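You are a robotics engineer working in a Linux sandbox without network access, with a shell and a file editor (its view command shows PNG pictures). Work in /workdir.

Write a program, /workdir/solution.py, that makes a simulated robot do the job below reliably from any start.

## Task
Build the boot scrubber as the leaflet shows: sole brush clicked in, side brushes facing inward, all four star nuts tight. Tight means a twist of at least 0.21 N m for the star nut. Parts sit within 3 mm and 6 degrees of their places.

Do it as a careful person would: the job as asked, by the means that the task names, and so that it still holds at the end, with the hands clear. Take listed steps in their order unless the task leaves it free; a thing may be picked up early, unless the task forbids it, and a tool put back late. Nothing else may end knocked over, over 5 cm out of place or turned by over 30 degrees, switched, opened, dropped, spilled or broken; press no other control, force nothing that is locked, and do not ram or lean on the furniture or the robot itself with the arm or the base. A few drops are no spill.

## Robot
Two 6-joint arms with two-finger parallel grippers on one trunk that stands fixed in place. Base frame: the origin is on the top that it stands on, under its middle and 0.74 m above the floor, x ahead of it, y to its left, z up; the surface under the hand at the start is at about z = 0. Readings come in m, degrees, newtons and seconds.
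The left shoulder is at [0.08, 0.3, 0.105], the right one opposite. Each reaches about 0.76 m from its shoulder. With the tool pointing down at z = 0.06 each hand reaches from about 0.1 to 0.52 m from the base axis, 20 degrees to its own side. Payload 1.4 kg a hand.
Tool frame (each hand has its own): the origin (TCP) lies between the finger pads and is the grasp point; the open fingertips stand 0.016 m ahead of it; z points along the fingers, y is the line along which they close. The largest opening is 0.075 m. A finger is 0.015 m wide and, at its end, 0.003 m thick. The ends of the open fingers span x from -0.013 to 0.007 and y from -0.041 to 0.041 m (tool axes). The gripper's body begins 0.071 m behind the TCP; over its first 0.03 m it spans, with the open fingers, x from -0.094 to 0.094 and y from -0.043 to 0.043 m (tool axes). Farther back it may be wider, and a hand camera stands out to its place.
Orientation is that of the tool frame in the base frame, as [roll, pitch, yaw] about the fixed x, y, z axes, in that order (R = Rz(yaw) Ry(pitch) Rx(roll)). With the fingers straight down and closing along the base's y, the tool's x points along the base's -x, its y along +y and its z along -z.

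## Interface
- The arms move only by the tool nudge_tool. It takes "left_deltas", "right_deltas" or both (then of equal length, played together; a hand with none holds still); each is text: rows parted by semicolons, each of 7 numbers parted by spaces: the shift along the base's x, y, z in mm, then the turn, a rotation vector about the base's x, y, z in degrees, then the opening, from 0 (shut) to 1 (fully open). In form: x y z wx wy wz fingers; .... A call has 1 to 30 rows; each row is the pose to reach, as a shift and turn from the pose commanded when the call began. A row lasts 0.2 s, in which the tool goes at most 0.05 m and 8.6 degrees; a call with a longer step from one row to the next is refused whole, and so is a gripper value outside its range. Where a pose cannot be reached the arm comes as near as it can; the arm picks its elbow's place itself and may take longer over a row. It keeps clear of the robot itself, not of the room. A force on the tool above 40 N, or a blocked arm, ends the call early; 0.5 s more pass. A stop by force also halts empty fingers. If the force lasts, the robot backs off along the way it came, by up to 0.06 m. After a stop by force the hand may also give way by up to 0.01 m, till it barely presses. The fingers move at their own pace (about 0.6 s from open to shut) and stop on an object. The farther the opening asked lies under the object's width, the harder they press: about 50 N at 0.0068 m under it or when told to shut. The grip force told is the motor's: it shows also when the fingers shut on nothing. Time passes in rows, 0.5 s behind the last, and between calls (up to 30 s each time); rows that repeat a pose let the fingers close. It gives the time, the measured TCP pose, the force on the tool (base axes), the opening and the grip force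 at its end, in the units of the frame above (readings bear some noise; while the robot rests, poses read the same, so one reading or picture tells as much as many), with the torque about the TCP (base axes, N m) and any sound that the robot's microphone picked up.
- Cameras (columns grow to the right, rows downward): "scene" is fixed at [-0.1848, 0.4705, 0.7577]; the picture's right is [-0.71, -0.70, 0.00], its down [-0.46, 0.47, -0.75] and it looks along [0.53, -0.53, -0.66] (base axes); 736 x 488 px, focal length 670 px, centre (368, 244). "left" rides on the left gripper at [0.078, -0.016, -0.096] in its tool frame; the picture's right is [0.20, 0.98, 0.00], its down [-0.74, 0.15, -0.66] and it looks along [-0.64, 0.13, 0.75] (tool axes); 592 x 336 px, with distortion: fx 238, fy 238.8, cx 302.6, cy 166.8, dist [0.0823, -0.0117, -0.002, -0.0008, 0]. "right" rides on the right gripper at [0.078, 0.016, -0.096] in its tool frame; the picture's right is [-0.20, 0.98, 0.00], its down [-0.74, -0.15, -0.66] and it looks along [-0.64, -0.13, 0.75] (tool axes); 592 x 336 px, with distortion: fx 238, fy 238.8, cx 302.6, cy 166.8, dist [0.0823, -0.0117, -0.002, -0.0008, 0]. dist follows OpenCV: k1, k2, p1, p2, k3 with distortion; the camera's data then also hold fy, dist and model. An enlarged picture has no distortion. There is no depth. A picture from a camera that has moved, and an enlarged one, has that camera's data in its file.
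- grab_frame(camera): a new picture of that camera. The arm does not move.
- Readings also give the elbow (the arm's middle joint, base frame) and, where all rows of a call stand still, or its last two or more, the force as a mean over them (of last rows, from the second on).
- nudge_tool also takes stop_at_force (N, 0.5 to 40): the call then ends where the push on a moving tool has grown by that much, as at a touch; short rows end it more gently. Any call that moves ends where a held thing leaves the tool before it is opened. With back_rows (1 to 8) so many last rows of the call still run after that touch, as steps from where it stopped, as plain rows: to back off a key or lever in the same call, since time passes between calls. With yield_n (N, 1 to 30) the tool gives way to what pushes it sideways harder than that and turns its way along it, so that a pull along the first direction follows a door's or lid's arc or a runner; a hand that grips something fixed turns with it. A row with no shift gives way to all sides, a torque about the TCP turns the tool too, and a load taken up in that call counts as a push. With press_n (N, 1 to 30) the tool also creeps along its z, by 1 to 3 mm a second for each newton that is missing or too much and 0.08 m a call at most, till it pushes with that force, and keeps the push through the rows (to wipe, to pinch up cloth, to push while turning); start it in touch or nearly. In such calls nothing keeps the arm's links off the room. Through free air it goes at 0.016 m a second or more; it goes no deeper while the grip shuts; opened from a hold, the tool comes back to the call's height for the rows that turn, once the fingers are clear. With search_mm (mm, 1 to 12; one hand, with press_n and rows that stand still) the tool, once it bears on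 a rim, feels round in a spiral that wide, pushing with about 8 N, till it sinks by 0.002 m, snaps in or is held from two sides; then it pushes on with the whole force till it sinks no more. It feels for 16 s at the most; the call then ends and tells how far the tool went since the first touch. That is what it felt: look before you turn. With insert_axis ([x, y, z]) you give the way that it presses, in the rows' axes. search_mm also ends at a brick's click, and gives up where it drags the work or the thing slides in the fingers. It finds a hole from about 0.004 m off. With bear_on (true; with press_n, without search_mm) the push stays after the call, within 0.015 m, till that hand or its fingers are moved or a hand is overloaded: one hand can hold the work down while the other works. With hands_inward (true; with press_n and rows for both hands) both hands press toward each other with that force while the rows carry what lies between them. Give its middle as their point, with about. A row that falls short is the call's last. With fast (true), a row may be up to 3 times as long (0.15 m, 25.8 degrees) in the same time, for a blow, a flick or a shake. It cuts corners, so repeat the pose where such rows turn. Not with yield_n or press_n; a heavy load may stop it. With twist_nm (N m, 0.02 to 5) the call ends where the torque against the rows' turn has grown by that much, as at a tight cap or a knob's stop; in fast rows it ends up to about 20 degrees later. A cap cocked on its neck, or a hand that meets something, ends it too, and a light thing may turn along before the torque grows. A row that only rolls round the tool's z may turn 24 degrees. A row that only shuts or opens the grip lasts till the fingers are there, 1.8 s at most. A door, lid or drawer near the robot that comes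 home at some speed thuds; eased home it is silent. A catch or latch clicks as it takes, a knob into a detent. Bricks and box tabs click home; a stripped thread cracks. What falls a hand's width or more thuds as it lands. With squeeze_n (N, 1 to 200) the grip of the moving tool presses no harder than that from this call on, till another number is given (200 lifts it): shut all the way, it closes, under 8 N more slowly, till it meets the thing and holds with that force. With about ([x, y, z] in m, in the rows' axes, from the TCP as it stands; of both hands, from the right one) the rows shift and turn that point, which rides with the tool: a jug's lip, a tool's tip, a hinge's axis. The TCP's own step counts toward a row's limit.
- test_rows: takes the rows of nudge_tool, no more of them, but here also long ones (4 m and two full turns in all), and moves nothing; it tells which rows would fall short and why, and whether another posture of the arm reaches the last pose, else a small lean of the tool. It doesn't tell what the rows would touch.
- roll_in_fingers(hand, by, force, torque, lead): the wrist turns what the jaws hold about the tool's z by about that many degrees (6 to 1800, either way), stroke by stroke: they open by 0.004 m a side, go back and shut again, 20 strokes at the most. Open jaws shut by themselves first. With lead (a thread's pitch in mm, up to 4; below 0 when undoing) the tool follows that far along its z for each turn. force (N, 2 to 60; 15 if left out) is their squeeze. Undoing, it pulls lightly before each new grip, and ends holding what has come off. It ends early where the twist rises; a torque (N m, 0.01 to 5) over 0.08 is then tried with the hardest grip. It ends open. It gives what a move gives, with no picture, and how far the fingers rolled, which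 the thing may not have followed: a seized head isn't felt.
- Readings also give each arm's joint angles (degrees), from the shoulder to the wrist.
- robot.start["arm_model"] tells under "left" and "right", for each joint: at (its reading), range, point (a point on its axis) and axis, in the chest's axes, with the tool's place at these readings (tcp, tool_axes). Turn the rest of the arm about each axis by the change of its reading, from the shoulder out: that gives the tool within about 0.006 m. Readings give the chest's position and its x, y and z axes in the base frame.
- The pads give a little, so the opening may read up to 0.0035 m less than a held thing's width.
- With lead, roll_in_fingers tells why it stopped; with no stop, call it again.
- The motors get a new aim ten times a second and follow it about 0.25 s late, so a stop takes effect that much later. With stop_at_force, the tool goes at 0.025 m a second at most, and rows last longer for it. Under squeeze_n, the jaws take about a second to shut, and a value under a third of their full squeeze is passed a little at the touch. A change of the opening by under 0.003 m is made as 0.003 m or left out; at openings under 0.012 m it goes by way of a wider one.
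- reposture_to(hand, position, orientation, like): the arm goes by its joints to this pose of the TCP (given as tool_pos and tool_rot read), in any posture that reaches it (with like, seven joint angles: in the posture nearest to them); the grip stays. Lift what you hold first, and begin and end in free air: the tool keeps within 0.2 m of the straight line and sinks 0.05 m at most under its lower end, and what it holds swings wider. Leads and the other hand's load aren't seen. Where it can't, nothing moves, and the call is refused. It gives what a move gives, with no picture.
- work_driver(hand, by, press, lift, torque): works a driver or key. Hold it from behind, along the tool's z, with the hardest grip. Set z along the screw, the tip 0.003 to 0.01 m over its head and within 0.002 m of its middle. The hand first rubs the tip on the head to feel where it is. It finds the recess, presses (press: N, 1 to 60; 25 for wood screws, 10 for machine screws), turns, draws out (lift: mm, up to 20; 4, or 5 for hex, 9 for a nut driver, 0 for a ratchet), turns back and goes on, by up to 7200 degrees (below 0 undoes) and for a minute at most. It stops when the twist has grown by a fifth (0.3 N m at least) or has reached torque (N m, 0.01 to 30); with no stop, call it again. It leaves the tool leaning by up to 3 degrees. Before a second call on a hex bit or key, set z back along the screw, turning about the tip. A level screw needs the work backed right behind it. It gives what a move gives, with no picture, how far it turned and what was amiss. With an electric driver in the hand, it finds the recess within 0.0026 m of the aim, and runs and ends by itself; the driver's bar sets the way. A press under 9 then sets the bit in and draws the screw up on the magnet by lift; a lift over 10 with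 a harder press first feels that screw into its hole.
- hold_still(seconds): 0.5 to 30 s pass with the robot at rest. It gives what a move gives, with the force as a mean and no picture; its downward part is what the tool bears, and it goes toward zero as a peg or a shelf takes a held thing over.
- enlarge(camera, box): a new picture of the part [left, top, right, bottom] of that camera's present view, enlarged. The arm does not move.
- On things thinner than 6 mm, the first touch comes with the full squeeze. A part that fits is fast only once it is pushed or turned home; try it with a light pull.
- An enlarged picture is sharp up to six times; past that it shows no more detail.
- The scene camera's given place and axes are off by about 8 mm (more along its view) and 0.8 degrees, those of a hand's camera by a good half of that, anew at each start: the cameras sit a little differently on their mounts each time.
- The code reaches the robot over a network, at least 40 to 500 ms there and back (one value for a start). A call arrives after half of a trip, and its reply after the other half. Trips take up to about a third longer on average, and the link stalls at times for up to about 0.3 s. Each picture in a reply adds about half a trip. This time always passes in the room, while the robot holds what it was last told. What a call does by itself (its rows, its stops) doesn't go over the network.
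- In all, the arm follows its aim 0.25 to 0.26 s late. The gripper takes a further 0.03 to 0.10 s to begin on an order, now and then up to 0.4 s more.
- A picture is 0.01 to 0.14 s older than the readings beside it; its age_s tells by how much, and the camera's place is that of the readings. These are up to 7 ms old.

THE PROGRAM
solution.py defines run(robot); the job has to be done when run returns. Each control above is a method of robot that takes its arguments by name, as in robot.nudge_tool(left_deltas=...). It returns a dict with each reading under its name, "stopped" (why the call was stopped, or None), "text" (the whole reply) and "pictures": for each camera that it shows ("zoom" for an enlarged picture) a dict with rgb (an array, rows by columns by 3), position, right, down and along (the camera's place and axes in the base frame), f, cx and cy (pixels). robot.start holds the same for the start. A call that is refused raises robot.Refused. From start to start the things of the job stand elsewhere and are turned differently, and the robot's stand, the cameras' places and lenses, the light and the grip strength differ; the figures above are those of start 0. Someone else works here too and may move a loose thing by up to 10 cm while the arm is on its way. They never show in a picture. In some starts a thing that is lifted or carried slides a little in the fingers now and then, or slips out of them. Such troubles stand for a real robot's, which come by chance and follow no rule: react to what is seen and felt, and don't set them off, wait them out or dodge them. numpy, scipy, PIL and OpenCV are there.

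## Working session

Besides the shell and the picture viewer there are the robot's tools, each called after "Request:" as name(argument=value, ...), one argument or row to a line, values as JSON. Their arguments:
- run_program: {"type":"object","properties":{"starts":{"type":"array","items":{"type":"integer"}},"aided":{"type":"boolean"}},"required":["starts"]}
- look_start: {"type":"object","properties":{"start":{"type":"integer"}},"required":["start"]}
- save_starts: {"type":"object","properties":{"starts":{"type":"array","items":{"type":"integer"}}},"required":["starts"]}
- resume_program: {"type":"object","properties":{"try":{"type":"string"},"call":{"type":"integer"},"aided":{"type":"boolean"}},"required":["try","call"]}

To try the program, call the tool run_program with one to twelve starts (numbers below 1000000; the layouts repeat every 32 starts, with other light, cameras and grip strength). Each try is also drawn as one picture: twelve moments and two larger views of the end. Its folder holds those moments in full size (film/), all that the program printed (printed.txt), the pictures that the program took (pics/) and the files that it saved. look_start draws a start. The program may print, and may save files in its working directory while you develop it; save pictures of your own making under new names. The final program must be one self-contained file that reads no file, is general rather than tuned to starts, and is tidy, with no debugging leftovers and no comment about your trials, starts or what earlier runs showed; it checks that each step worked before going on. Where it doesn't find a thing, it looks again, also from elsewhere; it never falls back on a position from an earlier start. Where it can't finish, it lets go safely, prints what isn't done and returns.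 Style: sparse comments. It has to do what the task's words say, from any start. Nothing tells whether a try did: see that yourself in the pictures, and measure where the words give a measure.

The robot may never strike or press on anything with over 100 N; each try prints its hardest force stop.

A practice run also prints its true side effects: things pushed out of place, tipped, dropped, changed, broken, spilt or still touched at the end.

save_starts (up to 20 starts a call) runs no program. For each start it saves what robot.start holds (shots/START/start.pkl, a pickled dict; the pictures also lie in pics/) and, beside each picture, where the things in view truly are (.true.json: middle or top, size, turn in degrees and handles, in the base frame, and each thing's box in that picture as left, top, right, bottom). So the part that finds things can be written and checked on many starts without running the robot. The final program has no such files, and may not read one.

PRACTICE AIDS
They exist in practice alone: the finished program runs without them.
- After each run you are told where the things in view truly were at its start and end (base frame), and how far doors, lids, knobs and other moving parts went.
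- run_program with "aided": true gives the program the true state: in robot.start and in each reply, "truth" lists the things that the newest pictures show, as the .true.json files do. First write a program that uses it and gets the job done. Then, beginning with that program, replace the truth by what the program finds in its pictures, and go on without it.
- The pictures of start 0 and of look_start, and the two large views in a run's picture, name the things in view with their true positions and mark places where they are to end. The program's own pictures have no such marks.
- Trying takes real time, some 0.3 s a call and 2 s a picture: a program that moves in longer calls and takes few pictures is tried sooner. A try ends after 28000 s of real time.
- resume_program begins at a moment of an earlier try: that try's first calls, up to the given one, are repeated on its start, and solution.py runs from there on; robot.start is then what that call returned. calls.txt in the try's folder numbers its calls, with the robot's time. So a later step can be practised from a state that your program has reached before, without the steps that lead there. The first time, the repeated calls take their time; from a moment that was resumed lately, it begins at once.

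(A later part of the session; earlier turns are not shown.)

```bash
cd /workdir && cat dev/hooks.py dev/show.sh dev/sum.sh
```

```text
# ======== dev only
import pickle, time, os, builtins
np.set_printoptions(precision=2,suppress=True,linewidth=200)
_out=open('out.txt','w');_t=[0];_c=[0];_k=[0];os.makedirs('o',exist_ok=True)
def print(*a,**k): builtins.print('%d|%d'%(_c[0],_t[0]),*a,file=_out,flush=True)
class Logged:
    def __init__(s,r): s.r=r;s.start=r.start;s.Refused=r.Refused;s.truth=r.start.get('truth');s.last=r.start
    def __getattr__(s,name):
        def f(**k):
            r=getattr(s.r,name)(**k);_c[0]+=1;_t[0]=r.get('time_s',_t[0]);s.last=r
            if 'truth' in r: s.truth=r['truth']
            for a in r:
                if 'reach' in a or 'sound' in a or 'hear' in a or 'twist' in a: print('   !',a,r[a])
            if r.get('stopped'): print('   ! stopped',r['stopped'])
            return r
        return f
def v6(T): x=untwist(T);return np.r_[x[:3]*1000,x[3:]/DEG]
def overlay(view,items,tag):
    sc=1.5;im=cv2.resize(view.rgb[:,:,::-1],None,fx=sc,fy=sc,interpolation=cv2.INTER_CUBIC)
    for shape,T,hides in items:
        e=edge_profiles(view,shape,T,3,hides)
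        for u in ([] if e is None else e['uv']):
            u=np.round((u+.5)*sc-.5).astype(int);im[u[1],u[0]]=(0,0,255);im[u[1],u[0]+1]=(0,255,255)
    _k[0]+=1;name='o/%03d_%s.jpg'%(_c[0],tag.replace(' ',''));cv2.imwrite(name,im,[1,88])
def wrapm(cls,name,after):
    f=getattr(cls,name)
    def g(s,*a,**k):
        t=time.process_time();r=f(s,*a,**k);after(s,r,time.process_time()-t,*a,**k);return r
    setattr(cls,name,g)
_fits=[]
wrapm(Fit,'__init__',lambda s,r,dt,*a,**k:_fits.append(s) or (len(_fits)>50 and _fits.pop(0)))
def _sf(s,r,dt,view,*a,**k):
    f=_fits[-1];print(' frame',view.name,'sup %.2f'%f.support,f.count,'x',np.r_[f.x[:3]*1000,f.x[3:]/DEG],'sd',np.sqrt(np.diag(f.cov))[:3]*1000,'' if r is not None else 'REJECTED')
    sh,hi=s.outline(s.frame);overlay(view,[(sh,r if r is not None else f.T,hi)],'frame')
wrapm(Cell,'sight_frame',_sf)
_views=[]
wrapm(Cell,'look',lambda s,r,dt,*a,**k:setattr(r,'call',_c[0]) or _views.append(r) or (len(_views)>5 and _views.pop(0)))
def _st(s,f,dt,view,thing,*a,**k):
    print(' thing',thing.kind,'sup %.2f'%f.support,f.count,'x',np.r_[f.x[:3]*1000,f.x[3:]/DEG]);overlay(view,[(thing.shape,f.T,s.in_the_way([thing]))],thing.kind)
    if thing.seat is not None: print('   seat',thing.seat,'off',(apply(f.T,thing.shape.middle)-thing.middle())@s.frame.T[:3,:3]*1000)
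wrapm(Job,'sight_thing',_st)
def _sh(s,f,dt,arm):
    print(' held sup %.2f'%f.support,f.count,'views',len(arm.shots),'x',np.r_[f.x[:3]*1000,f.x[3:]/DEG],'cpu %.1f'%dt);overlay(_views[-1],[(arm.held.shape,f.T,())],'held')
wrapm(Job,'sight_held',_sh)
def show(arm,tag=''):
    print(' ',tag,arm.hand,'at',arm.tool()[:3,3]*1000,'err',(arm.tool()[:3,3]-arm.aimed()[:3,3])*1000,'dq',(arm.q-arm.aim)/DEG,'F',arm.force,'M',arm.reply[arm.hand+'_ft_torque'],'w %.1f'%(arm.width*1000))
wrapm(Survey,'find_frame',lambda s,r,dt,v:print('find_frame',v.name,r,[round(f.support,2) for f in _fits[-4:]]))
wrapm(Survey,'cover',lambda s,r,dt,*a:print('cover cpu %.1f'%dt))
for _n in('settle','glide','grip','push','wiggle','trim'): wrapm(Arm,_n,lambda s,r,dt,*a,_n=_n,**k:show(s,_n+(' %g'%a[1] if _n=='push' else '')))
def _lean(G): return np.arccos(-G[2,2].clip(-1,1))/DEG*(1 if G[2,0]<0 else -1)
def _way(t,w): return w and '%s cost %.1f lean %.0f skew %.0f open %.0f'%(w.arm.hand,w.cost,_lean(t.T@w.turn@w.grip),np.linalg.norm(rotvec(w.skew[:3,:3]))/DEG,w.opening*1000)
wrapm(Job,'next_move',lambda s,r,dt,k:print('PLAN',k,r[0].middle()*1000,'tilt %.0f'%(np.arccos(r[0].T[2,2].clip(-1,1))/DEG),'seat',r[1],_way(r[0],r[2]),'cpu %.1f'%dt))
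wrapm(Job,'plan_detour',lambda s,r,dt,t,*a:print('DETOUR',t.kind,_way(t,r[0]),r[1] is not None and r[1][:3,3]*1000,'cpu %.1f'%dt))
wrapm(Job,'plan_handover',lambda s,r,dt,g,t,*a:print('HANDOVER',t.kind,g.hand,r[1] and (np.round(r[0]/DEG),fk(g.hand,r[0])[:3,3],'cost %.1f'%r[1].cost,r[1].grip[:3,3]*1000),'cpu %.1f'%dt))
wrapm(Job,'find_seated',lambda s,r,dt:print('SEATED',[(t.kind,t.seat) for t in s.things if t.seat is not None and not t.checked]))
wrapm(Job,'strays',lambda s,r,dt,k:print('STRAYS',k,' '.join('%.2f(%.0f,%.0f,%.0f)'%(v,*apply(T,SHAPES[k].middle)*1000) for v,T in sorted(r,key=lambda f:-f[0])[:4]),'cpu %.1f'%dt))
wrapm(Job,'find_leaflet',lambda s,r,dt,a:print('LEAFLET',r,len(s.all_of('leaflet')),'cpu %.1f'%dt))
wrapm(Job,'plan_strokes',lambda s,r,dt,k:print('STROKES',k,r[0] and (r[0].hand,len(r[1]),round(_lean(r[1][0]))),'cpu %.1f'%dt))
wrapm(Job,'misfit',lambda s,r,dt,v,t,F:print('MISFIT',t.kind,'%.1f'%(r*1000)))
wrapm(Arm,'screw',lambda s,r,dt,*a:show(s,'SCREW %.0f %s lag %.1f'%(r[0]/DEG,r[1],yaw_of(s.tool()@inv(s.aimed()))/DEG)))
def before(cls,name,fn):
    f=getattr(cls,name)
    def g(s,*a,**k): fn(s,*a,**k);return f(s,*a,**k)
    setattr(cls,name,g)
before(Job,'adopt',lambda s,kind,found,need:print('ADOPT',kind,need,' '.join('%.2f(%.0f,%.0f,@%.0f)'%(v,*apply(T,SHAPES[kind].middle)[:2]*1000,np.arccos(T[2,2].clip(-1,1))/DEG) for v,T in sorted(found,key=lambda f:-f[0])[:COUNT[kind]+2])))
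_why=[]
class Enough(BaseException): pass
def _tr(s,why):
    print('TROUBLE',why);_why.append(str(why))
    if not isinstance(why,Failed): import traceback;print('CRASH (caught)',''.join(traceback.format_exception(why)))
    if _why.count(str(why))>5 or len(_why)>globals().get("_why_limit",15): dump(s);raise Enough
before(Job,'recover',_tr)
before(Job,'get_clear',lambda s,arm,*a:print('  get_clear',arm.hand,len(a)))
wrapm(Job,'examine',lambda s,r,dt,k,T:print('EXAMINE',k,'%.2f'%r[0],apply(r[1],SHAPES[k].middle)*1000,'tilt %.0f'%(np.arccos(r[1][2,2].clip(-1,1))/DEG),'cpu %.1f'%dt))
for _n in('fetch','deliver','tighten','press_home','hand_over','recheck','set_aside'): before(Job,_n,lambda s,*a,_n=_n:(print('STEP',_n,'cpu %.0f'%time.process_time()),dump(s)))
before(Job,'survey_again',lambda s,*a:(print('STEP survey_again',a),dump(s)))
wrapm(Job,'survey_again',lambda s,r,dt,*a:dump(s))
wrapm(Cell,'route',lambda s,r,dt,*a:(r is None or dt>1) and print('  route',r and len(r),'cpu %.1f'%dt))
wrapm(Cell,'calibrate',lambda s,r,dt,arm,*a:print('cal',arm.hand,s.cal.errors(arm.hand)*np.r_[[57.3]*6,[1000]*6,[57.3]*7],'frame',s.cal.x[:3]*[1000,1000,57.3],'cpu %.1f'%dt))
NAMES={'scrubber frame':'frame','spacer sleeve':'sleeve','star nut':'nut','slotted stand':'stand','long peg board':'board'}
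def from_truth(job):
    job.robot.grab_frame(camera='scene');job.things=[]
    for t in job.robot.truth:
        kind=NAMES.get(t['name'],t['name']);T=pose(rz(t['yaw']*DEG),[*t['centre'][:2],t['foot_top_z'][0]])
        if kind=='frame': job.frame.T=T;job.cal.loosen(0,T)
        elif kind=='leaflet': job.things+=[Thing(kind,T@mm(0,-96.5,0)),Thing('wall',T@mm(0,100,0))]
        elif kind in SHAPES: job.things.append(Thing(kind,T))
def tell(job,name):
    job.robot.grab_frame(camera='scene');tr=job.robot.truth
    f=[t for t in tr if t['name']=='scrubber frame'][0];F=pose(rz(job.cal.x[2]),[*f['centre'][:2],0])
    print('TRUTH frame',f['centre'],f['yaw'],[(apply(inv(F),t['centre'])*1000,t['yaw']-f['yaw'],t['tilt'],t['foot_top_z']) for t in tr if NAMES.get(t['name'],t['name'])==name and np.linalg.norm(apply(inv(F),t['centre'])[:2])<.16])
wrapm(Cell,'sight_fingers',lambda s,f,dt,arm:print('fingers',arm.hand,'sup %.2f'%f.support,v6(f.T)))
ARMKEYS='aim sent opening in_hand grasped span'.split()
def dump(job):
    d=dict(cal=job.cal.__dict__,frame=job.frame.T,things=[{k:v for k,v in t.__dict__.items() if k!='shape'} for t in job.things],gains=job.gains,views=[dict(call=v.call,name=v.name,q=v.q,arms=v.arms) for v in job.views],leash=job.leash,snap=job.snapped(),mishaps=job.mishaps,last=job.last_seen,
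      arms={h:dict({k:getattr(a,k,None) for k in ARMKEYS},held=a.held and job.things.index(a.held)) for h,a in job.arms.items()})
    pickle.dump(d,open('state_%d.pkl'%_c[0],'wb'))
def restore(robot,blob):
    import base64,zlib
    d=pickle.loads(zlib.decompress(base64.b64decode(blob)))
    start=dict(robot.hold_still(seconds=.5));start['pictures']={c:robot.grab_frame(camera=c)['pictures'][c] for c in('scene','left','right')}
    robot.start=start;job=Job(robot);job.cal.__dict__.update(d['cal']);job.frame.T=d['frame'];job.gains=d['gains'];job.leash=d.get('leash',9);job.heard.append('snap'*d['snap']);job.mishaps=d['mishaps'];job.last_seen=d.get('last',{})
    for t in d['things']: job.things.append(Thing(t['kind'],t['T']));job.things[-1].__dict__.update(t);job.things[-1].tight=t.get('tight',t['checked'])
    for h,a in job.arms.items(): a.__dict__.update(d['arms'][h]);a.held=None if a.held is None else job.things[a.held];a.shots=[]
    return job
_run=run
def run(robot):
    import traceback
    robot=Logged(robot)
    try:
        if 'BLOB' in globals():
            job=restore(robot,BLOB)
            if 'resumed' in globals(): resumed(job)
            else: job.survey=lambda:None;job.build();job.leave();print('END',job.undone())
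        elif 'work' in globals(): work(Job(robot))
        else: _run(robot)
    except (Exception,Enough): print('CRASH',traceback.format_exc())
    import resource;print('CPU %.0f s, %.0f MB'%(time.process_time(),resource.getrusage(resource.RUSAGE_SELF).ru_maxrss/1024))
#!/bin/bash
# dev/show.sh run from to [width]
awk -F'|' -v a=$2 -v b=$3 '$1+0>=a && $1+0<=b' /workdir/runs/$1/out.txt | sed -E 's/ dq \[[^]]*\]//; s/ M \[[^]]*\]//; s/ sd \[[^]]*\]//; s/ +/ /g' | cut -c1-${4:-190}
#!/bin/bash
# dev/sum.sh NNN [pattern]
for r in /workdir/runs/$1_*; do echo "== $(basename $r)"; grep -E "${2:-TROUBLE|DETOUR|REJECTED|CRASH|Stopped|Not done|built|END|CPU|heard (thud|pop)|left the tool|Error}" $r/out.txt | cut -c1-${3:-150}; done
```

```bash
cd /workdir && grep -E "^[0-9]+\|[0-9]+ (cal|find_frame|fingers|LEAFLET|TROUBLE|MISFIT|PLAN|SEATED|STEP)|REJECTED| frame |seat [0-9] off" runs/034_start203/out.txt | sed -E 's/ sd \[[^]]*\]//; s/ +/ /g' | cut -c1-200 | head -150
```

```text
3|5 fingers left sup 0.93 [ 1.87 -4.67 -5.74 -0.41 -0.01 0.32]
6|11 fingers right sup 0.94 [ 4.36 -3.43 -8.6 0.33 0.17 -0.13]
7|11 find_frame scene False [0.94, 0.94, 0.58, 0.58]
9|18 find_frame left False [0.46, 0.44, 0.4, 0.32]
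10|18 find_frame scene False [0.46, 0.44, 0.4, 0.32]
13|31 find_frame right True [0.35, 0.53, 0.44, 0.32]
16|39 frame left sup 0.25 635 x [ 50.58 -29.52 -45.64 -5.4 -3.85 -2.41] 
18|46 frame left sup 0.66 684 x [-0.35 6.79 9.06 1.83 0.55 -0.32] 
20|49 frame left sup 0.69 685 x [-0.74 0.23 0.8 -0.03 0.1 -0.01] 
20|49 cal left [ 0.58 0.57 0.21 2.57 1.37 0.76 11.44 -0.69 -1.17 -0.01 0.01 0.06 0.01 -0.01 -0. 1.06 1.8 0.14 -0.95] frame [ 255.81 -125.95 -179.04] cpu 2.9
29|67 frame right sup 0.20 591 x [ 1. -2.17 -0.46 0.12 -0.01 -0.01] REJECTED
31|70 frame right sup 0.15 706 x [ 1.93 -3.53 1.79 -0.32 -0.11 0.09] REJECTED
33|74 frame right sup 0.15 646 x [ 2.29 -2.35 0.43 -0.03 -0.06 0.03] REJECTED
35|77 frame right sup 0.18 640 x [ 1.55 -6.01 2.54 -0.5 -0.11 0.39] REJECTED
37|80 frame right sup 0.20 731 x [ 3.49 -3.12 -1.47 0.09 -0.09 -0.13] REJECTED
39|88 frame right sup 0.23 526 x [-4.31 12.89 -3.66 0.59 0.23 -0.13] REJECTED
41|91 frame right sup 0.15 462 x [ 2.2 -2.8 -0.3 0.12 -0.12 -0.19] REJECTED
41|91 cal right [ 0.03 -0.17 -0.02 1.82 -1.04 0.74 -11.04 1. 1.5 0. -0. -0.02 -0. -0. -0. 0.96 1.71 -0.02 -0.9 ] frame [ 255.81 -125.95 -179.04] cpu 9.6
49|103 frame scene sup 0.25 196 x [ 5.68 -3.23 -3.15 -0.15 -0.25 -0.85] REJECTED
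57|103 LEAFLET True 1 cpu 15.1
59|133 frame left sup 0.71 664 x [ 3.94 0.44 -0.02 -0.07 -0.49 -0.22] 
61|136 frame left sup 0.72 615 x [-0.23 -0.03 -0.49 -0.02 -0.15 0. ] 
63|139 frame left sup 0.72 596 x [ 0.21 -0.95 -0.47 -0.04 -0.09 -0. ] 
65|144 frame left sup 0.67 665 x [-0.5 -1.16 -0.48 -0.18 0.01 0.02] 
65|144 cal left [ 0.57 0.41 0.34 2.49 1.58 0.76 11.48 -0.91 -1.49 -0.08 0.13 0.39 -0.15 -0.09 -0.05 0.45 1.85 0.24 -1.01] frame [ 255.8 -125.78 -179.11] cpu 1.1
77|175 frame right sup 0.14 652 x [-2. 1.55 -1.67 0.18 0.21 -0.21] REJECTED
79|178 frame right sup 0.10 598 x [-0.69 -0.88 0.05 0.11 0.1 -0.07] REJECTED
81|182 frame right sup 0.20 637 x [ 2.52 -7.88 2.61 -0.51 -0.4 0.41] REJECTED
83|185 frame right sup 0.26 729 x [-1.4 8.36 -5.54 1.15 0.11 -0.46] REJECTED
85|188 frame right sup 0.13 665 x [ 2.78 -6.93 1.16 -0.25 -0.41 0.23] REJECTED
87|192 frame right sup 0.18 647 x [-3.52 4.19 -0.89 0.17 0.34 -0.26] REJECTED
89|198 frame right sup 0.20 634 x [-2.12 4.06 -1.09 0.28 0.1 -0.2 ] REJECTED
91|201 frame right sup 0.20 425 x [ 0.88 -2.22 1.33 0.07 -0.13 0.01] REJECTED
91|201 cal right [ 0.03 -0.16 -0.02 1.82 -1.06 0.8 -11.08 1.22 1.52 0. -0. -0.02 -0. -0. -0. 0.96 1.71 -0.02 -0.9 ] frame [ 255.8 -125.78 -179.11] cpu 11.9
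109|258 STEP fetch cpu 115
109|258 PLAN sole brush [242.75 98.79 23. ] tilt 0 seat 0 right cost 0.8 lean 10 skew 0 open 75 cpu 0.1
122|289 STEP deliver cpu 116
125|294 frame right sup 0.46 238 x [ 1.29 1.28 0.13 0.03 -0.09 0.07] 
128|300 frame right sup 0.14 118 x [ 0.53 0.41 0.02 0. -0.01 0.03] REJECTED
139|321 frame right sup 0.31 227 x [ 2.92 1.86 0.46 0.07 -0.1 0.02] REJECTED
139|321 seat 0 off [-0.33 1.16 -3.05]
139|321 MISFIT sole brush 3.3
139|321 STEP recheck cpu 120
148|333 seat 0 off [ 0.37 0.01 -0.07]
148|333 MISFIT sole brush 0.4
148|333 seat 0 off [ 0.15 0.62 13.61]
148|333 MISFIT sole brush 13.6
148|333 seat 0 off [ 0.7 -0.24 9.33]
148|333 MISFIT sole brush 9.4
148|333 TROUBLE the sole brush isn't where it was
151|335 frame scene sup 0.78 546 x [ 3.16 4.62 6.42 0.32 0.15 -0.2 ] 
151|335 STEP survey_again (array([ 0.24, -0.14, 0.04]),)
180|386 SEATED []
190|422 STEP fetch cpu 139
190|422 PLAN sole brush [ 245.76 -137.3 46.97] tilt 0 seat 0 left cost 1.0 lean 20 skew 0 open 75 cpu 0.1
201|450 STEP deliver cpu 140
204|453 frame left sup 0.77 249 x [ 1.23 -1.07 -0.26 -0.02 -0.04 -0.08] 
207|460 frame left sup 0.73 126 x [-0.05 -0.99 0.39 0.05 0.01 0.01] 
212|471 frame left sup 0.75 133 x [-0.82 -0.31 0.32 0.04 0.04 0.1 ] 
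215|475 frame left sup 0.75 136 x [-0.38 -0.49 0.06 -0.02 0.01 0.04] 
219|483 frame left sup 0.73 139 x [-0.79 -0.07 0.14 0.04 0.03 0.09] 
229|499 frame left sup 0.72 211 x [-0.81 -0.63 -0.09 -0. -0.01 0.22] 
229|499 seat 0 off [-0.11 0.12 0.82]
229|499 MISFIT sole brush 0.8
229|499 STEP fetch cpu 145
229|499 PLAN scraper bar [451.11 216.76 29.98] tilt 0 seat 0 left cost 1.2 lean 10 skew 0 open 29 cpu 0.1
239|519 STEP deliver cpu 146
242|524 frame left sup 0.73 277 x [ 0.27 0.09 0.03 0. -0.02 -0.05] 
246|534 frame left sup 0.70 322 x [ 0.37 0.18 -0.14 -0.04 -0.06 -0.15] 
249|538 frame left sup 0.67 332 x [-1.31 -0.61 -0. -0.03 0.01 0.09] 
252|543 frame left sup 0.73 326 x [-0.2 -0.06 -0. -0.01 -0.01 -0. ] 
260|558 frame left sup 0.66 390 x [ 1.12 0.31 -0.17 -0.03 -0.05 -0.21] 
260|558 seat 0 off [ 0.25 -0.52 0. ]
260|558 MISFIT scraper bar 0.6
260|558 STEP fetch cpu 149
260|558 PLAN sleeve [400.93 -8.3 18.77] tilt 0 seat 2 left cost 1.3 lean 40 skew 0 open 42 cpu 3.0
271|578 STEP deliver cpu 154
274|582 frame left sup 0.77 371 x [0.06 1.02 0.63 0.11 0. 0.01] 
277|588 frame left sup 0.74 470 x [ 0.69 0.87 0.66 0.12 0. -0.04] 
280|593 frame left sup 0.77 462 x [-0.15 0.36 0.43 0.08 0.02 0.02] 
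287|607 frame left sup 0.58 589 x [0.08 0.99 0.61 0.09 0.02 0.05] 
287|607 seat 2 off [-0.36 0.23 -0.29]
287|607 MISFIT sleeve 0.5
287|607 STEP fetch cpu 157
287|607 PLAN sleeve [513.33 106.1 18.9 ] tilt 0 seat 0 left cost 1.3 lean 40 skew 0 open 42 cpu 1.9
302|635 STEP deliver cpu 160
305|639 frame left sup 0.66 328 x [-0.41 -0.19 0.12 0.01 0.06 -0.03] 
308|645 frame left sup 0.68 206 x [-0.84 0.02 0.33 0.06 0.08 0.02] 
312|653 frame left sup 0.68 206 x [ 0.44 0.29 0.29 0.05 0.01 -0.09] 
319|667 frame left sup 0.54 320 x [-0.66 0.35 0.6 0.07 0.1 -0.24] 
319|667 seat 0 off [0.34 0.29 0.71]
319|667 MISFIT sleeve 0.8
319|667 STEP fetch cpu 163
319|667 PLAN sleeve [ 530.15 -304.4 22.09] tilt 0 seat 1 right cost 1.3 lean 40 skew 0 open 42 cpu 1.1
327|687 TROUBLE the sleeve isn't where it was
330|689 frame scene sup 0.76 541 x [ 0.49 0.01 0.73 0.02 -0.01 0.24] 
330|689 STEP survey_again (array([ 0.53, -0.31, 0.02]),)
359|741 SEATED []
368|782 STEP fetch cpu 197
368|782 PLAN sleeve [ 518.44 -311.5 28.47] tilt 0 seat 1 right cost 2.3 lean 40 skew 0 open 42 cpu 1.2
381|805 STEP deliver cpu 199
384|810 frame right sup 0.51 74 x [-0.59 0.28 0.05 -0.01 0.01 -0.04] 
387|816 frame right sup 0.56 71 x [-0.65 -0.64 0.24 -0.02 0.03 -0.02] 
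390|820 frame right sup 0.52 70 x [ 0.11 -0.25 -0.03 -0.01 0. 0.01] 
393|825 frame right sup 0.54 71 x [-0.25 -0.06 -0.07 -0. 0.02 -0.02] 
397|838 TROUBLE the sleeve doesn't go in
400|841 frame scene sup 0.63 445 x [-0.16 0.2 -0. 0. -0.02 0.09] 
400|841 STEP deliver cpu 203
403|845 frame right sup 0.52 471 x [ 2.48 -0.12 -0.05 0.05 -0.18 0.15] 
406|851 frame right sup 0.41 451 x [ 0.8 0.04 -0.1 0.04 -0.07 0.05] REJECTED
410|864 TROUBLE the sleeve doesn't go in
413|867 frame scene sup 0.80 382 x [ 0.04 0.04 0.2 0. -0.01 -0.08] 
413|867 STEP deliver cpu 205
416|869 frame right sup 0.69 250 x [ 0.97 -0.16 0.03 -0.05 -0.11 0.05] 
421|881 frame right sup 0.59 271 x [ 0.65 0.01 -0.13 0.01 -0.03 0.05] 
424|886 frame right sup 0.61 271 x [-0.02 0.22 -0.12 0.02 0.02 0.03] 
428|899 TROUBLE the sleeve doesn't go in
431|902 frame scene sup 0.73 333 x [-0.29 -0.02 -0. 0. -0.01 -0.03] 
431|902 STEP deliver cpu 208
434|908 frame right sup 0.33 151 x [ 0.05 -0.32 -0.11 -0.02 -0.02 0.03] REJECTED
435|908 frame scene sup 0.71 541 x [ 0.17 0.02 0.15 -0. 0. -0.04] 
438|915 frame right sup 0.33 34 x [-0.07 -0.15 -0.1 -0. 0. 0.01] REJECTED
442|928 TROUBLE the sleeve doesn't go in
445|931 frame scene sup 0.76 518 x [ 0.13 0.01 0.17 0.01 0.01 -0.03] 
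445|931 STEP deliver cpu 211
448|936 frame right sup 0.62 235 x [ 0.02 0.2 -0.05 0.01 -0.04 -0.06] 
452|945 frame right sup 0.57 175 x [-0.52 -0.43 0.38 -0.07 0.1 0.02] 
455|950 frame right sup 0.47 165 x [ 0.14 -0.27 0.07 -0.03 0.01 0.04] 
465|979 frame right sup 0.56 259 x [-1.19 -0.41 0.69 -0.07 0.15 -0.01] 
465|979 seat 1 off [ 1.62 -2.28 0.74]
465|979 MISFIT sleeve 2.9
465|979 STEP fetch cpu 214
465|979 PLAN sleeve [ 492.06 -226.02 28.06] tilt 0 seat 3 right cost 0.6 lean 20 skew 0 open 42 cpu 0.6
481|1008 STEP deliver cpu 216
484|1015 frame right sup 0.55 661 x [-0.05 0.16 0.24 0. 0.08 -0.19] 
487|1021 frame right sup 0.56 553 x [-1.04 0.2 0.56 -0.01 0.15 -0.16] 
491|1034 TROUBLE the sleeve doesn't go in
494|1036 frame scene sup 0.68 510 x [ 0.29 0.05 0.07 0. -0. 0.21] 
494|1036 STEP deliver cpu 218
497|1042 frame right sup 0.49 476 x [ 0.61 0.96 -0.7 0.11 -0.08 -0.03] 
502|1055 frame right sup 0.50 496 x [ 0.87 -0.28 0.05 -0.05 -0.06 0.03] 
506|1068 TROUBLE the sleeve doesn't go in
```

```bash
cd /workdir && cat src/e_arm.py src/b_vis.py
```

```text
# ---------------------------------------------------------------- moving an arm

STIFFNESS = np.array([80.0, 80, 80, 10, 10, 10])
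FRICTION = np.radians([0.25, 0.55, 0.45, 0.45, 0.55, 0.3])
SHAKE = np.radians([0.6, 1, -1, 1, 1, 0.7])
OPEN = 0.075


class Failed(Exception):
    """A step did not work out."""


class Arm:
    """One arm. Its q are joint readings, its poses are true poses in the room."""

    def __init__(self, robot, hand, cal, heard):
        self.robot, self.hand, self.cal, self.heard = robot, hand, cal, heard
        self.side = 1 if hand == "left" else -1
        self.held, self.in_hand, self.grasped, self.span, self.shots = None, None, None, 0, []
        self.read(robot.start)
        self.resync()
        self.opening = min(self.width, OPEN)

    def read(self, reply):
        self.reply, self.reading = reply, read_pose(reply, self.hand)
        self.q = ik(self.hand, self.reading)
        self.width = reply[self.hand + "_gripper_width"]
        self.force = np.array(reply[self.hand + "_ft_force"])
        self.heard.append(reply.get("heard", ""))
        return reply

    def slipped(self):
        """Whether the fingers no longer span what they gripped."""
        return self.held is not None and self.width < max(self.span - 0.005, 0.001)

    def resync(self):
        """Takes the measured pose for the commanded one."""
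        self.aim = self.q.copy()
        self.sent = fk(self.hand, self.aim + self.lean_into(self.aim))

    def tool(self):
        return self.cal.tool(self.hand, self.q)

    def sighted(self):
        """The readings with the joints' play taken into account."""
        return self.q + PLAY * np.tanh((ik(self.hand, self.sent) - self.lean_into(self.aim) - self.q) / 0.004)

    def aimed(self):
        return self.cal.tool(self.hand, self.aim)

    def joints(self, T):
        q = self.cal.joints(self.hand, T)
        if margin(q) < -1:
            raise Failed("the %s arm can't reach there" % self.hand)
        return q

    def lean_into(self, q, force=(0, 0, 0), torque=(0, 0, 0), at=(0, 0, 0)):
        """How far past q to command, so as to bear the load and exert this force (at a point of the tool)."""
        T, points, axes = chain(self.hand, q)
        moment = np.cross(apply(T, at) - points, force) + torque
        if self.held is not None:
            middle = apply(T @ self.in_hand, self.held.shape.middle)
            moment = moment + np.cross(middle - points, UP * WEIGHT[self.held.kind])
        return (moment * axes).sum(1) / STIFFNESS

    def play(self, aims, extra=0.0, **options):
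        """Runs through joint aims, one a row; extra is added to the commands."""
        poses = [self.sent]
        for q, more in zip(aims, np.broadcast_to(extra, (len(aims), 6))):
            A, B = poses[-1], fk(self.hand, np.clip(q + self.lean_into(q) + more, Q_LOW, Q_HIGH))
            d, a = apart(A, B)
            n = int(max(d / 0.048, a / (8.3 * DEG))) + 1
            poses += [between(A, B, (k + 1) / n) for k in range(n)]
        for k in range(1, len(poses), 30):
            R, p = self.sent[:3, :3], self.sent[:3, 3]
            text = ";".join(" ".join("%.3f" % v for v in [*(T[:3, 3] - p) * 1000, *rotvec(T[:3, :3] @ R.T) / DEG, self.opening / OPEN])
                            for T in poses[k:k + 30])
            try:
                reply = self.read(self.robot.nudge_tool(**{self.hand + "_deltas": text}, **options))
            except self.robot.Refused as why:
                raise Failed(str(why))
            self.sent = poses[k:k + 30][-1]
            trouble = reply["stopped"] or next((key for key in reply if "out of reach" in key), None)
            if trouble or self.slipped():
                self.resync()
                raise Failed(trouble or "the %s has slipped" % self.held.kind)
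        self.aim = np.array(aims[-1])

    def sweep(self, path):
        """Follows straight lines in joint space."""
        step = 0.03 if self.held else 0.04
        aims, q0 = [], self.aim
        for q1 in path:
            n = 1
            while True:
                leg = q0 + (q1 - q0) * np.linspace(0, 1, n + 1)[:, None]
                poses = [fk(self.hand, q) for q in leg]
                longest = max(max(d / step, a / (7 * DEG)) for d, a in map(apart, poses, poses[1:]))
                if longest <= 1:
                    break
                n = int(n * longest) + 1
            aims += list(leg[1:])
            q0 = q1
        self.play([(self.aim + aims[0]) / 2] + aims + aims[-1:])
        d, a = apart(self.tool(), self.aimed())
        if d > 0.02 or a > 6 * DEG:
            self.resync()
            raise Failed("the %s arm didn't get there" % self.hand)

    def line(self, T, step):
        A = self.aimed()
        d, a = apart(A, T)
        n = int(max(d / step, a / (step * 5))) + 1
        return np.array([self.joints(between(A, T, u)) for u in np.linspace(0, 1, n + 1)[1:]])

    def glide(self, T, step=0.004, **options):
        """Goes straight to T, leading each joint by its friction."""
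        aims = self.line(T, step)
        lead = FRICTION * np.tanh((aims[-1] - self.aim) / (0.4 * DEG))
        self.play([*aims, aims[-1], aims[-1]], [lead] * (len(aims) + 1) + [lead * 0.5], **options)

    def trim(self, T):
        """Leans on the joints till the tool has come as low as T."""
        for _ in range(3):
            if self.tool()[2, 3] - T[2, 3] > 0.0015:
                self.play([self.aim] * 3, ik(self.hand, self.sent) - self.lean_into(self.aim) - self.q)

    def settle(self, T, within=0.0012):
        """Shakes the joints free of their friction, so that the tool comes to rest at T."""
        q = self.joints(T)
        size = np.r_[np.linspace(1.5, 0.4, 12) * (-1) ** np.arange(12), 0]
        for _ in range(3):
            lead = list(self.line(T, 0.012)) if np.abs(q - self.aim).max() > DEG else []
            self.play(lead + [q] * 13, np.r_[np.zeros(len(lead)), size][:, None] * SHAKE)
            d, a = apart(self.tool(), T)
            if np.linalg.norm((self.tool() - T)[:3, 3] * [1, 1, 0.5]) < within and a < 0.5 * DEG:
                return
            trust = 1 if d > 0.003 else 0.5
            self.sent = fk(self.hand, ik(self.hand, self.sent) + trust * (self.q - q))

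    def push(self, T, force):
        """Bears down at T with this force."""
        q = self.joints(T)
        self.play([q] * 5, [self.lean_into(q, -UP * max(force - less, 0)) for less in (3, 1.5, 0, 0, 0)])

    def wiggle(self, T, first, last):
        """Feels round T in a level spiral."""
        turn = [r * rz(k * np.pi / 3)[:, 0] for k, r in enumerate(np.linspace(first, last, 18))]
        self.play([self.joints(shifted(T, d)) for d in [*turn, 0]])

    def follow(self, poses, force=0, **options):
        """Runs through tool poses, one a row, bearing down with this force."""
        aims = np.array([self.joints(T) for T in [*poses, poses[-1]]])
        lead = FRICTION * np.tanh(np.diff([self.aim, *aims], axis=0) / (0.3 * DEG))
        self.play(aims, lead + [self.lean_into(q, -UP * force) for q in aims], **options)

    def screw(self, poses, torque):
        """Turns what is gripped through these poses; gives how far it went and whether the torque stopped it."""
        start, stalled = self.tool(), False
        try:
            self.follow(poses[1:], 2, twist_nm=torque)
        except Failed as why:
            if "twist" not in str(why) and "torque" not in str(why):
                raise
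            stalled = True
        return (0.5 - yaw_of(self.tool() @ inv(start))) % (2 * np.pi) - 0.5, stalled

    def unwind(self, poses):
        """Goes back to the first of these poses, by way of the others."""
        here = int(np.argmin([apart(self.aimed(), T)[1] for T in poses]))
        self.follow(poses[here::-1])

    def grip(self, opening, **options):
        self.opening = float(np.clip(opening, 0, OPEN))
        self.read(self.robot.nudge_tool(**{self.hand + "_deltas": "0 0 0 0 0 0 %.3f" % (self.opening / OPEN)}, **options))

    def hand_balls(self, opening):
        finger = FINGER_BALLS + [0, opening / 2, 0, 0]
        return np.vstack([finger, finger * [1, -1, 1, 1], PALM_BALLS * [1, -self.side, 1, 1]])

    def balls(self, q, opening=None, held=True):
        """Balls that cover what the arm holds, its hand and (the last nine) its links."""
        T, points, _ = self.cal.chain(self.hand, q)
        load = [placed(T @ self.in_hand, BALLS[self.held.kind])] if held and self.held else []
        u = np.linspace(0, 1, 6)[:, None]
        links = np.vstack([points[3] + (points[2] - points[3]) * u, points[2] + (points[1] - points[2]) * u[1:4]])
        return np.vstack([*load, placed(T, self.hand_balls(self.width if opening is None else opening)), np.c_[links, [0.045] * 9]])

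    def shapes(self, q, width):
        """The arm's solids with their poses."""
        T, points, _ = self.cal.chain(self.hand, q)
        out = [(PALM, T)] + [(FINGERS[s], T @ pose(None, [0, s * width / 2, 0])) for s in (-1, 1)]
        for a, b in (points[1:3], points[2:4]):
            out.append((LIMB, pose(rz(np.arctan2(*(b - a)[1::-1])) @ ry(np.arccos(unit(b - a)[2])), a)))
        return out


# ---------------------------------------------------------------- pictures and shapes

GREEN, WOOD, DARK, METAL, HOLE = range(5)


def sample(img, uv):
    flat = np.ascontiguousarray(uv.reshape(-1, 2), np.float32)
    grid = np.pad(flat, ((0, -len(flat) % 512), (0, 0))).reshape(-1, 512, 2)
    out = cv2.remap(img, grid, None, cv2.INTER_LINEAR, borderMode=cv2.BORDER_REPLICATE)
    return out.reshape(-1, *img.shape[2:])[:len(flat)].reshape(uv.shape[:-1] + img.shape[2:])


def grey_balance(rgb):
    """Channel gains that make the table neutral."""
    px = cv2.blur(rgb, (5, 5))[::3, ::3].reshape(-1, 3).astype(np.float32) + 4
    px = px[(px.mean(1) > 70) & (px.max(1) < 250)]
    log = np.log(px) - np.log(px).mean(1, keepdims=True)
    mid = np.zeros(3)
    for width in (0.1, 0.07, 0.05, 0.035, 0.025, 0.025):
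        w = np.exp(-0.5 * ((log - mid) ** 2).sum(1) / width ** 2) + 1e-12
        mid = w @ log / w.sum()
    return np.exp(-mid).astype(np.float32)


class View:
    """A picture with its lens; T is the camera's pose, hides are shapes (with poses) in the way."""

    def __init__(self, pic, gains):
        axes = np.array([pic["right"], pic["down"], pic["along"]], float).T
        u, _, vt = np.linalg.svd(axes)
        self.T = pose(u @ vt, pic["position"])
        self.f = np.array([pic["f"], pic.get("fy", pic["f"])], float)
        self.c = np.array([pic["cx"], pic["cy"]], float) - 0.5
        self.dist = np.array(pic["dist"], float) if "dist" in pic else None
        self.rgb, self.gains = pic["rgb"], gains
        self.size = np.array(self.rgb.shape[1::-1])
        self.hides, self.free = [], None

    @lru_cache(maxsize=8)
    def maps(self):
        """Smoothed colour, and how much each pixel looks like each material."""
        img = cv2.GaussianBlur(self.rgb.astype(np.float32) * self.gains, (0, 0), 0.8)
        r, g, b = cv2.split(np.log(img + 6))
        green = ramp(g - np.maximum(r, b * 0.5 + r * 0.5), 0.03, 0.09) * ramp(img[..., 1] - img[..., 0], 2, 5)
        wood = ramp(r - b, 0.2, 0.4) * ramp(g - b, 0.08, 0.2)
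        dark = ramp(img.mean(2), 145, 105) * (1 - green) * (1 - wood)
        return img, cv2.merge([green, wood, dark])

    def pixels(self, Pc):
        xy = Pc[..., :2] / np.maximum(Pc[..., 2:], 1e-4)
        if self.dist is not None:
            k1, k2, p1, p2, k3 = self.dist
            x, y = xy[..., 0], xy[..., 1]
            r2 = np.minimum(x * x + y * y, 3.0)
            k = 1 + r2 * (k1 + r2 * (k2 + r2 * k3))
            xy = np.stack([x * k + 2 * p1 * x * y + p2 * (r2 + 2 * x * x),
                           y * k + p1 * (r2 + 2 * y * y) + 2 * p2 * x * y], -1)
        return xy * self.f + self.c

    def project(self, P):
        return self.pixels(apply(inv(self.T), P))

    def rays(self, uv):
        xy = (np.asarray(uv, float) - self.c) / self.f
        if self.dist is not None:
            xy = cv2.undistortPoints(xy.reshape(-1, 1, 2), np.eye(3), self.dist).reshape(xy.shape)
        return np.concatenate([xy, np.ones_like(xy[..., :1])], -1) @ self.T[:3, :3].T

    def on_plane(self, uv, z):
        d = self.rays(uv)
        return self.T[:3, 3] + d * ((z - self.T[2, 3]) / np.minimum(d[..., 2:], -1e-3))

    def inside(self, uv, border=3):
        return ((uv > border) & (uv < self.size - 1 - border)).all(-1)


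def ring(r, n=40, centre=(0, 0)):
    a = np.arange(n) * 2 * np.pi / n
    return np.c_[np.cos(a), np.sin(a)] * np.reshape(r, (-1, 1)) + centre


def rect(x0, x1, y0, y1):
    (x0, x1), (y0, y1) = sorted((x0, x1)), sorted((y0, y1))
    return np.array([[x0, y0], [x1, y0], [x1, y1], [x0, y1]], float)


def rounded(hx, hy, r):
    a = np.linspace(0, np.pi / 2, 9)
    return np.vstack([np.c_[np.cos(a + k * np.pi / 2), np.sin(a + k * np.pi / 2)] * r + [sx * (hx - r), sy * (hy - r)]
                      for k, (sx, sy) in enumerate(((1, 1), (-1, 1), (-1, -1), (1, -1)))])


class Shape:
    """Edge samples and convex solids of a thing; the builders take mm."""

    def __init__(self, step=3.0):
        self.step = step
        self.rows, self.solids, self.hulls, self.cores = [], [], [], np.zeros((0, 3))

    def edge(self, a, b, n1, n2, smooth, stuff, weight):
        n = max(1, round(np.linalg.norm(b - a) / self.step))
        for u in (np.arange(n) + 0.5) / n if weight else ():
            self.rows.append([*(a + (b - a) * u) / 1000, *unit(b - a), *n1, *n2, smooth, stuff, weight])

    def solid(self, points, shrink=0.3):
        points = np.array(points, float) / 1000
        planes = ConvexHull(points).equations
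        planes = planes[np.unique(planes.round(5), axis=0, return_index=True)[1]]
        self.solids.append((planes, shrink / 1000))
        self.hulls.append(points)
        return self

    def prism(self, poly, z0, z1, stuff, top=1.0, side=1.0, foot=1.0, shrink=0.3):
        nxt = np.roll(poly, -1, 0)
        normals = np.c_[unit((nxt - poly)[:, ::-1] * [1, -1]), np.zeros(len(poly))]
        for i, (a, b, n) in enumerate(zip(poly, nxt, normals)):
            self.edge(np.r_[a, z1], np.r_[b, z1], UP, n, 0, stuff, top)
            self.edge(np.r_[b, z0], np.r_[a, z0], -UP, n, 0, stuff, foot)
            self.edge(np.r_[a, z0], np.r_[a, z1], normals[i - 1], n, len(poly) > 8, stuff, side)
        hull = poly[np.unique((poly @ ring(1, 16).T + 1e-6 * poly @ ring(1, 16)[:, ::-1].T).argmax(0))]
        hull = poly if len(poly) <= 8 else hull
        return self.solid([[*p, z] for p in hull for z in (z0, z1)], shrink)

    def bore(self, centre, r, z, facing=1, weight=1.5):
        poly = ring(r, 20, centre)[::facing]
        for a, b in zip(poly, np.roll(poly, -1, 0)):
            self.edge(np.r_[a, z], np.r_[b, z], UP * facing, np.zeros(3), 0, HOLE, weight)
        return self

    def core(self, look, xs, ys, zs):
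        """Inner points that have this look from any side."""
        self.look, self.cores = look, np.array([[x, y, z] for x in xs for y in ys for z in zs]) / 1000
        return self

    def done(self):
        rows = np.array(self.rows).reshape(-1, 15)
        self.P, self.D, self.n1, self.n2 = (rows[:, i:i + 3] for i in (0, 3, 6, 9))
        self.smooth, self.stuff, self.weight = rows[:, 12] > 0, rows[:, 13].astype(int), rows[:, 14]
        self.corners = np.vstack(self.hulls)
        self.low, self.high = self.corners.min(0), self.corners.max(0)
        self.middle = (self.low + self.high) / 2
        self.boxes = np.array([[h.min(0), h.max(0)] for h in self.hulls])
        return self

    def gap(self, T, balls, within=0.03):
        """The least distance from this shape at pose T to some balls, told up to within."""
        P, r = apply(inv(T), balls[:, :3]), balls[:, 3]
        near = (np.maximum(self.low - P, P - self.high).max(1) - r) < within
        P, r, least = P[near], r[near], within
        for (planes, _), (low, high) in zip(self.solids, self.boxes) if len(P) else ():
            boxed = np.linalg.norm(np.maximum(np.maximum(low - P, P - high), 0), axis=1)
            near = boxed - r < least
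            if near.any():
                d = (P[near] @ planes[:, :3].T + planes[:, 3]).max(1)
                least = min(least, (np.where(d > 0, np.maximum(d, boxed[near]), d) - r[near]).min())
        return least

    def blocks(self, eye, P):
        """Which of the points P this shape hides from eye (both in its own frame)."""
        hit = np.zeros(len(P), bool)
        for planes, shrink in self.solids:
            at = planes[:, :3] @ eye + planes[:, 3] + shrink
            slope = (P - eye) @ planes[:, :3].T
            t = -at / np.where(np.abs(slope) < 1e-12, 1e-12, slope)
            enter = np.where(slope < 0, t, 0).max(1)
            leave = np.where(slope >= 0, t, 1).min(1)
            hit |= np.maximum(enter, 0) < np.minimum(leave, 1)
        return hit

    def seen_from(self, eye):
        """Indices of the visible samples, their tangents with the solid on the left, and which are outlines."""
        a = ((eye - self.P) * self.n1).sum(1) > 0
        b = ((eye - self.P) * self.n2).sum(1) > 0
        i = np.flatnonzero(np.where(self.smooth, a != b, a | b))
        i = i[~self.blocks(eye, self.P[i])]
        return i, self.D[i] * np.where(a[i], 1, -1)[:, None], (a != b)[i]


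def joined(parts):
    """One shape made of several, each given with its pose and the weight of its edges."""
    s = Shape()
    for part, T, weight in parts:
        turned = [v @ T[:3, :3].T for v in (part.D, part.n1, part.n2)]
        rows = np.column_stack([apply(T, part.P), *turned, part.smooth, part.stuff, part.weight * weight])
        s.rows += list(rows[rows[:, -1] > 0])
        s.solids += [(planes @ inv(T), shrink) for planes, shrink in part.solids]
        s.hulls += [apply(T, hull) for hull in part.hulls]
    return s.done()


def blackness(view, uv):
    light = ramp(sample(view.maps()[0], uv).mean(-1), 90, 55)
    return light * (1 - sample(view.maps()[1], uv)[..., GREEN])


def woodiness(view, uv):
    return np.maximum(sample(view.maps()[1], uv)[..., WOOD], blackness(view, uv))


def hidden(view, P, hides):
    out = np.zeros(len(P), bool)
    for shape, T in hides:
        G = inv(T)
        eye, middle = apply(G, view.T[:3, 3]), shape.middle
        Q = apply(G, P)
        d = unit(Q - eye)
        close = np.linalg.norm(np.cross(middle - eye, d), axis=1) < np.linalg.norm(shape.high - middle) + 0.003
        close &= ~out
        if close.any():
            out[close] = shape.blocks(eye, Q[close])
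    return out


def edge_profiles(view, shape, T, reach, hides=()):
    """Edge strength along the normals of a shape at pose T."""
    M = inv(view.T) @ T
    i, D, outline = shape.seen_from(inv(M)[:3, 3])
    Pc = apply(M, shape.P[i])
    uv = view.pixels(Pc)
    keep = (Pc[:, 2] > 0.02) & view.inside(uv)
    if view.free is not None and keep.any():
        keep &= sample(view.free, uv) > 0.5
    keep[keep] = ~hidden(view, apply(T, shape.P[i[keep]]), [*view.hides, *hides])
    i, D, outline, Pc, uv = i[keep], D[keep], outline[keep], Pc[keep], uv[keep]
    if not len(i):
        return None
    along = unit(view.pixels(Pc + 1e-4 * D @ M[:3, :3].T) - uv)
    out = along[:, ::-1] * [-1, 1]
    img, stuffs = view.maps()
    at = uv[:, None] + out[:, None] * np.arange(-reach - 4, reach + 5)[:, None]
    colour = sum(sample(img, at + along[:, None] * s) for s in (-1.5, 0, 1.5)) / 3
    grad = (colour[:, 4:-2] - colour[:, 2:-4]) / (colour[:, 3:-3].mean(2, keepdims=True) * 0.5 + 60)
    sharp = np.sqrt((grad ** 2).sum(2) + 3 * ((grad - grad.mean(2, keepdims=True)) ** 2).sum(2))
    stuff = shape.stuff[i]
    like = np.take_along_axis(sample(stuffs, at), np.minimum(stuff, DARK)[:, None, None], 2)[..., 0]
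    inner, outer = like[:, :-6], like[:, 6:]
    trust = np.where(outline[:, None], inner * (1 - 0.6 * outer), 0.6 * inner * outer)
    trust[stuff == METAL] = 0.8
    trust[stuff == HOLE] = 1
    trust *= (grad.mean(2) > 0) | ~((stuff == HOLE) | (stuff == DARK) & outline)[:, None]
    trust *= view.inside(at[:, 3:-3], 1)
    return dict(i=i, uv=uv, out=out, sharp=sharp, trust=trust)


def match_edges(view, shape, T, reach, hides=()):
    """For each visible sample of the shape, the nearest convincing edge."""
    e = edge_profiles(view, shape, T, reach, hides)
    if e is None:
        return None
    s = e["sharp"]
    mid = s[:, 1:-1]
    offsets = np.arange(-reach, reach + 1)
    worth = mid / (mid + 0.12) * ramp(mid, 0.025, 0.07) * e["trust"][:, 1:-1] * (mid >= s[:, :-2]) * (mid > s[:, 2:])
    k = (worth * np.exp(-0.7 * (offsets / reach) ** 2)).argmax(1)
    n = np.arange(len(k))
    a, b, c = s[n, k], s[n, k + 1], s[n, k + 2]
    shift = offsets[k] + np.clip(0.5 * (a - c) / np.minimum(a - 2 * b + c, -1e-6), -0.5, 0.5)
    return dict(P=shape.P[e["i"]], uv=e["uv"] + e["out"] * shift[:, None], out=e["out"],
                worth=worth[n, k], weight=shape.weight[e["i"]])


def filling(view, shape, T, hides):
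    """How fully a shape's inner points look as they should, from 0 to 1."""
    P = apply(T, shape.cores)
    Pc = apply(inv(view.T), P)
    uv = view.pixels(Pc)
    shown = (Pc[:, 2] > 0.02) & view.inside(uv) & ~hidden(view, P, [*view.hides, *hides])
    return ramp(shape.look(view, uv[shown]).mean(), 0.3, 0.85) if shown.sum() > 2 else 1.0


class Fit:
    """Fits a shape's pose to the edges in some views, from a guess T with the given spread (in its own frame).

    reaches are the search ranges in metres, round by round. support is the share of edges that were found.
    """

    def __init__(self, views, shape, T, spread, reaches, hides=(), start=None):
        spread = np.asarray(spread, float)
        prior = np.linalg.inv(spread) if spread.ndim == 2 else np.diag(spread ** -2)
        x = np.zeros(6) if start is None else np.array(start, float)
        self.T, self.x, self.info, self.support, self.count = T @ twist(x), x, np.zeros((6, 6)), 0.0, 0
        for reach in reaches:
            parts = [p for p in (self.rows(v, shape, reach, hides) for v in views) if p is not None]
            if not parts:
                self.support = 0.0
                break
            r, J, scale, weight, worth = (np.concatenate(c) for c in zip(*parts))
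            dx = np.zeros(6)
            for shrink in (2.0, 1.4, 1.0, 0.8, 0.7, 0.7):
                w = weight * worth / (1 + ((r + J @ dx) / (scale * shrink)) ** 2) ** 2 / (1.5 * scale) ** 2
                self.info = (J.T * w) @ J
                dx = -np.linalg.solve(prior + self.info, prior @ self.x + (J.T * w) @ r)
            self.T = self.T @ twist(dx)
            self.x = untwist(inv(T) @ self.T)
            near = np.exp(-0.5 * ((r + J @ dx) / np.maximum(scale, 1.2)) ** 2)
            self.support = float((weight * ramp(worth, 0, 0.3) * near).sum() / (weight.sum() + 10))
            self.count = len(r)
        self.cov = np.linalg.inv(prior + self.info)
        if len(shape.cores):
            self.support *= np.mean([filling(view, shape, self.T, hides) for view in views])

    def rows(self, view, shape, reach, hides):
        M = inv(view.T) @ self.T
        depth = max(np.linalg.norm(apply(M, shape.middle)), 0.08)
        px = int(np.clip(reach * view.f[0] / depth, 3, 60))
        m = match_edges(view, shape, self.T, px, hides)
        if m is None:
            return None
        moved = np.array([apply(M @ twist(d), m["P"]) for d in np.vstack([np.zeros(6), np.eye(6) * 1e-5])])
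        r = ((view.pixels(moved) - m["uv"]) * m["out"]).sum(2)
        return r[0], (r[1:] - r[0]).T / 1e-5, np.full(len(r[0]), max(0.35 * px, 0.9)), m["weight"], m["worth"]


def best_fit(starts, *args):
    return max((Fit(*args, start=x) for x in starts), key=lambda fit: fit.support)
```

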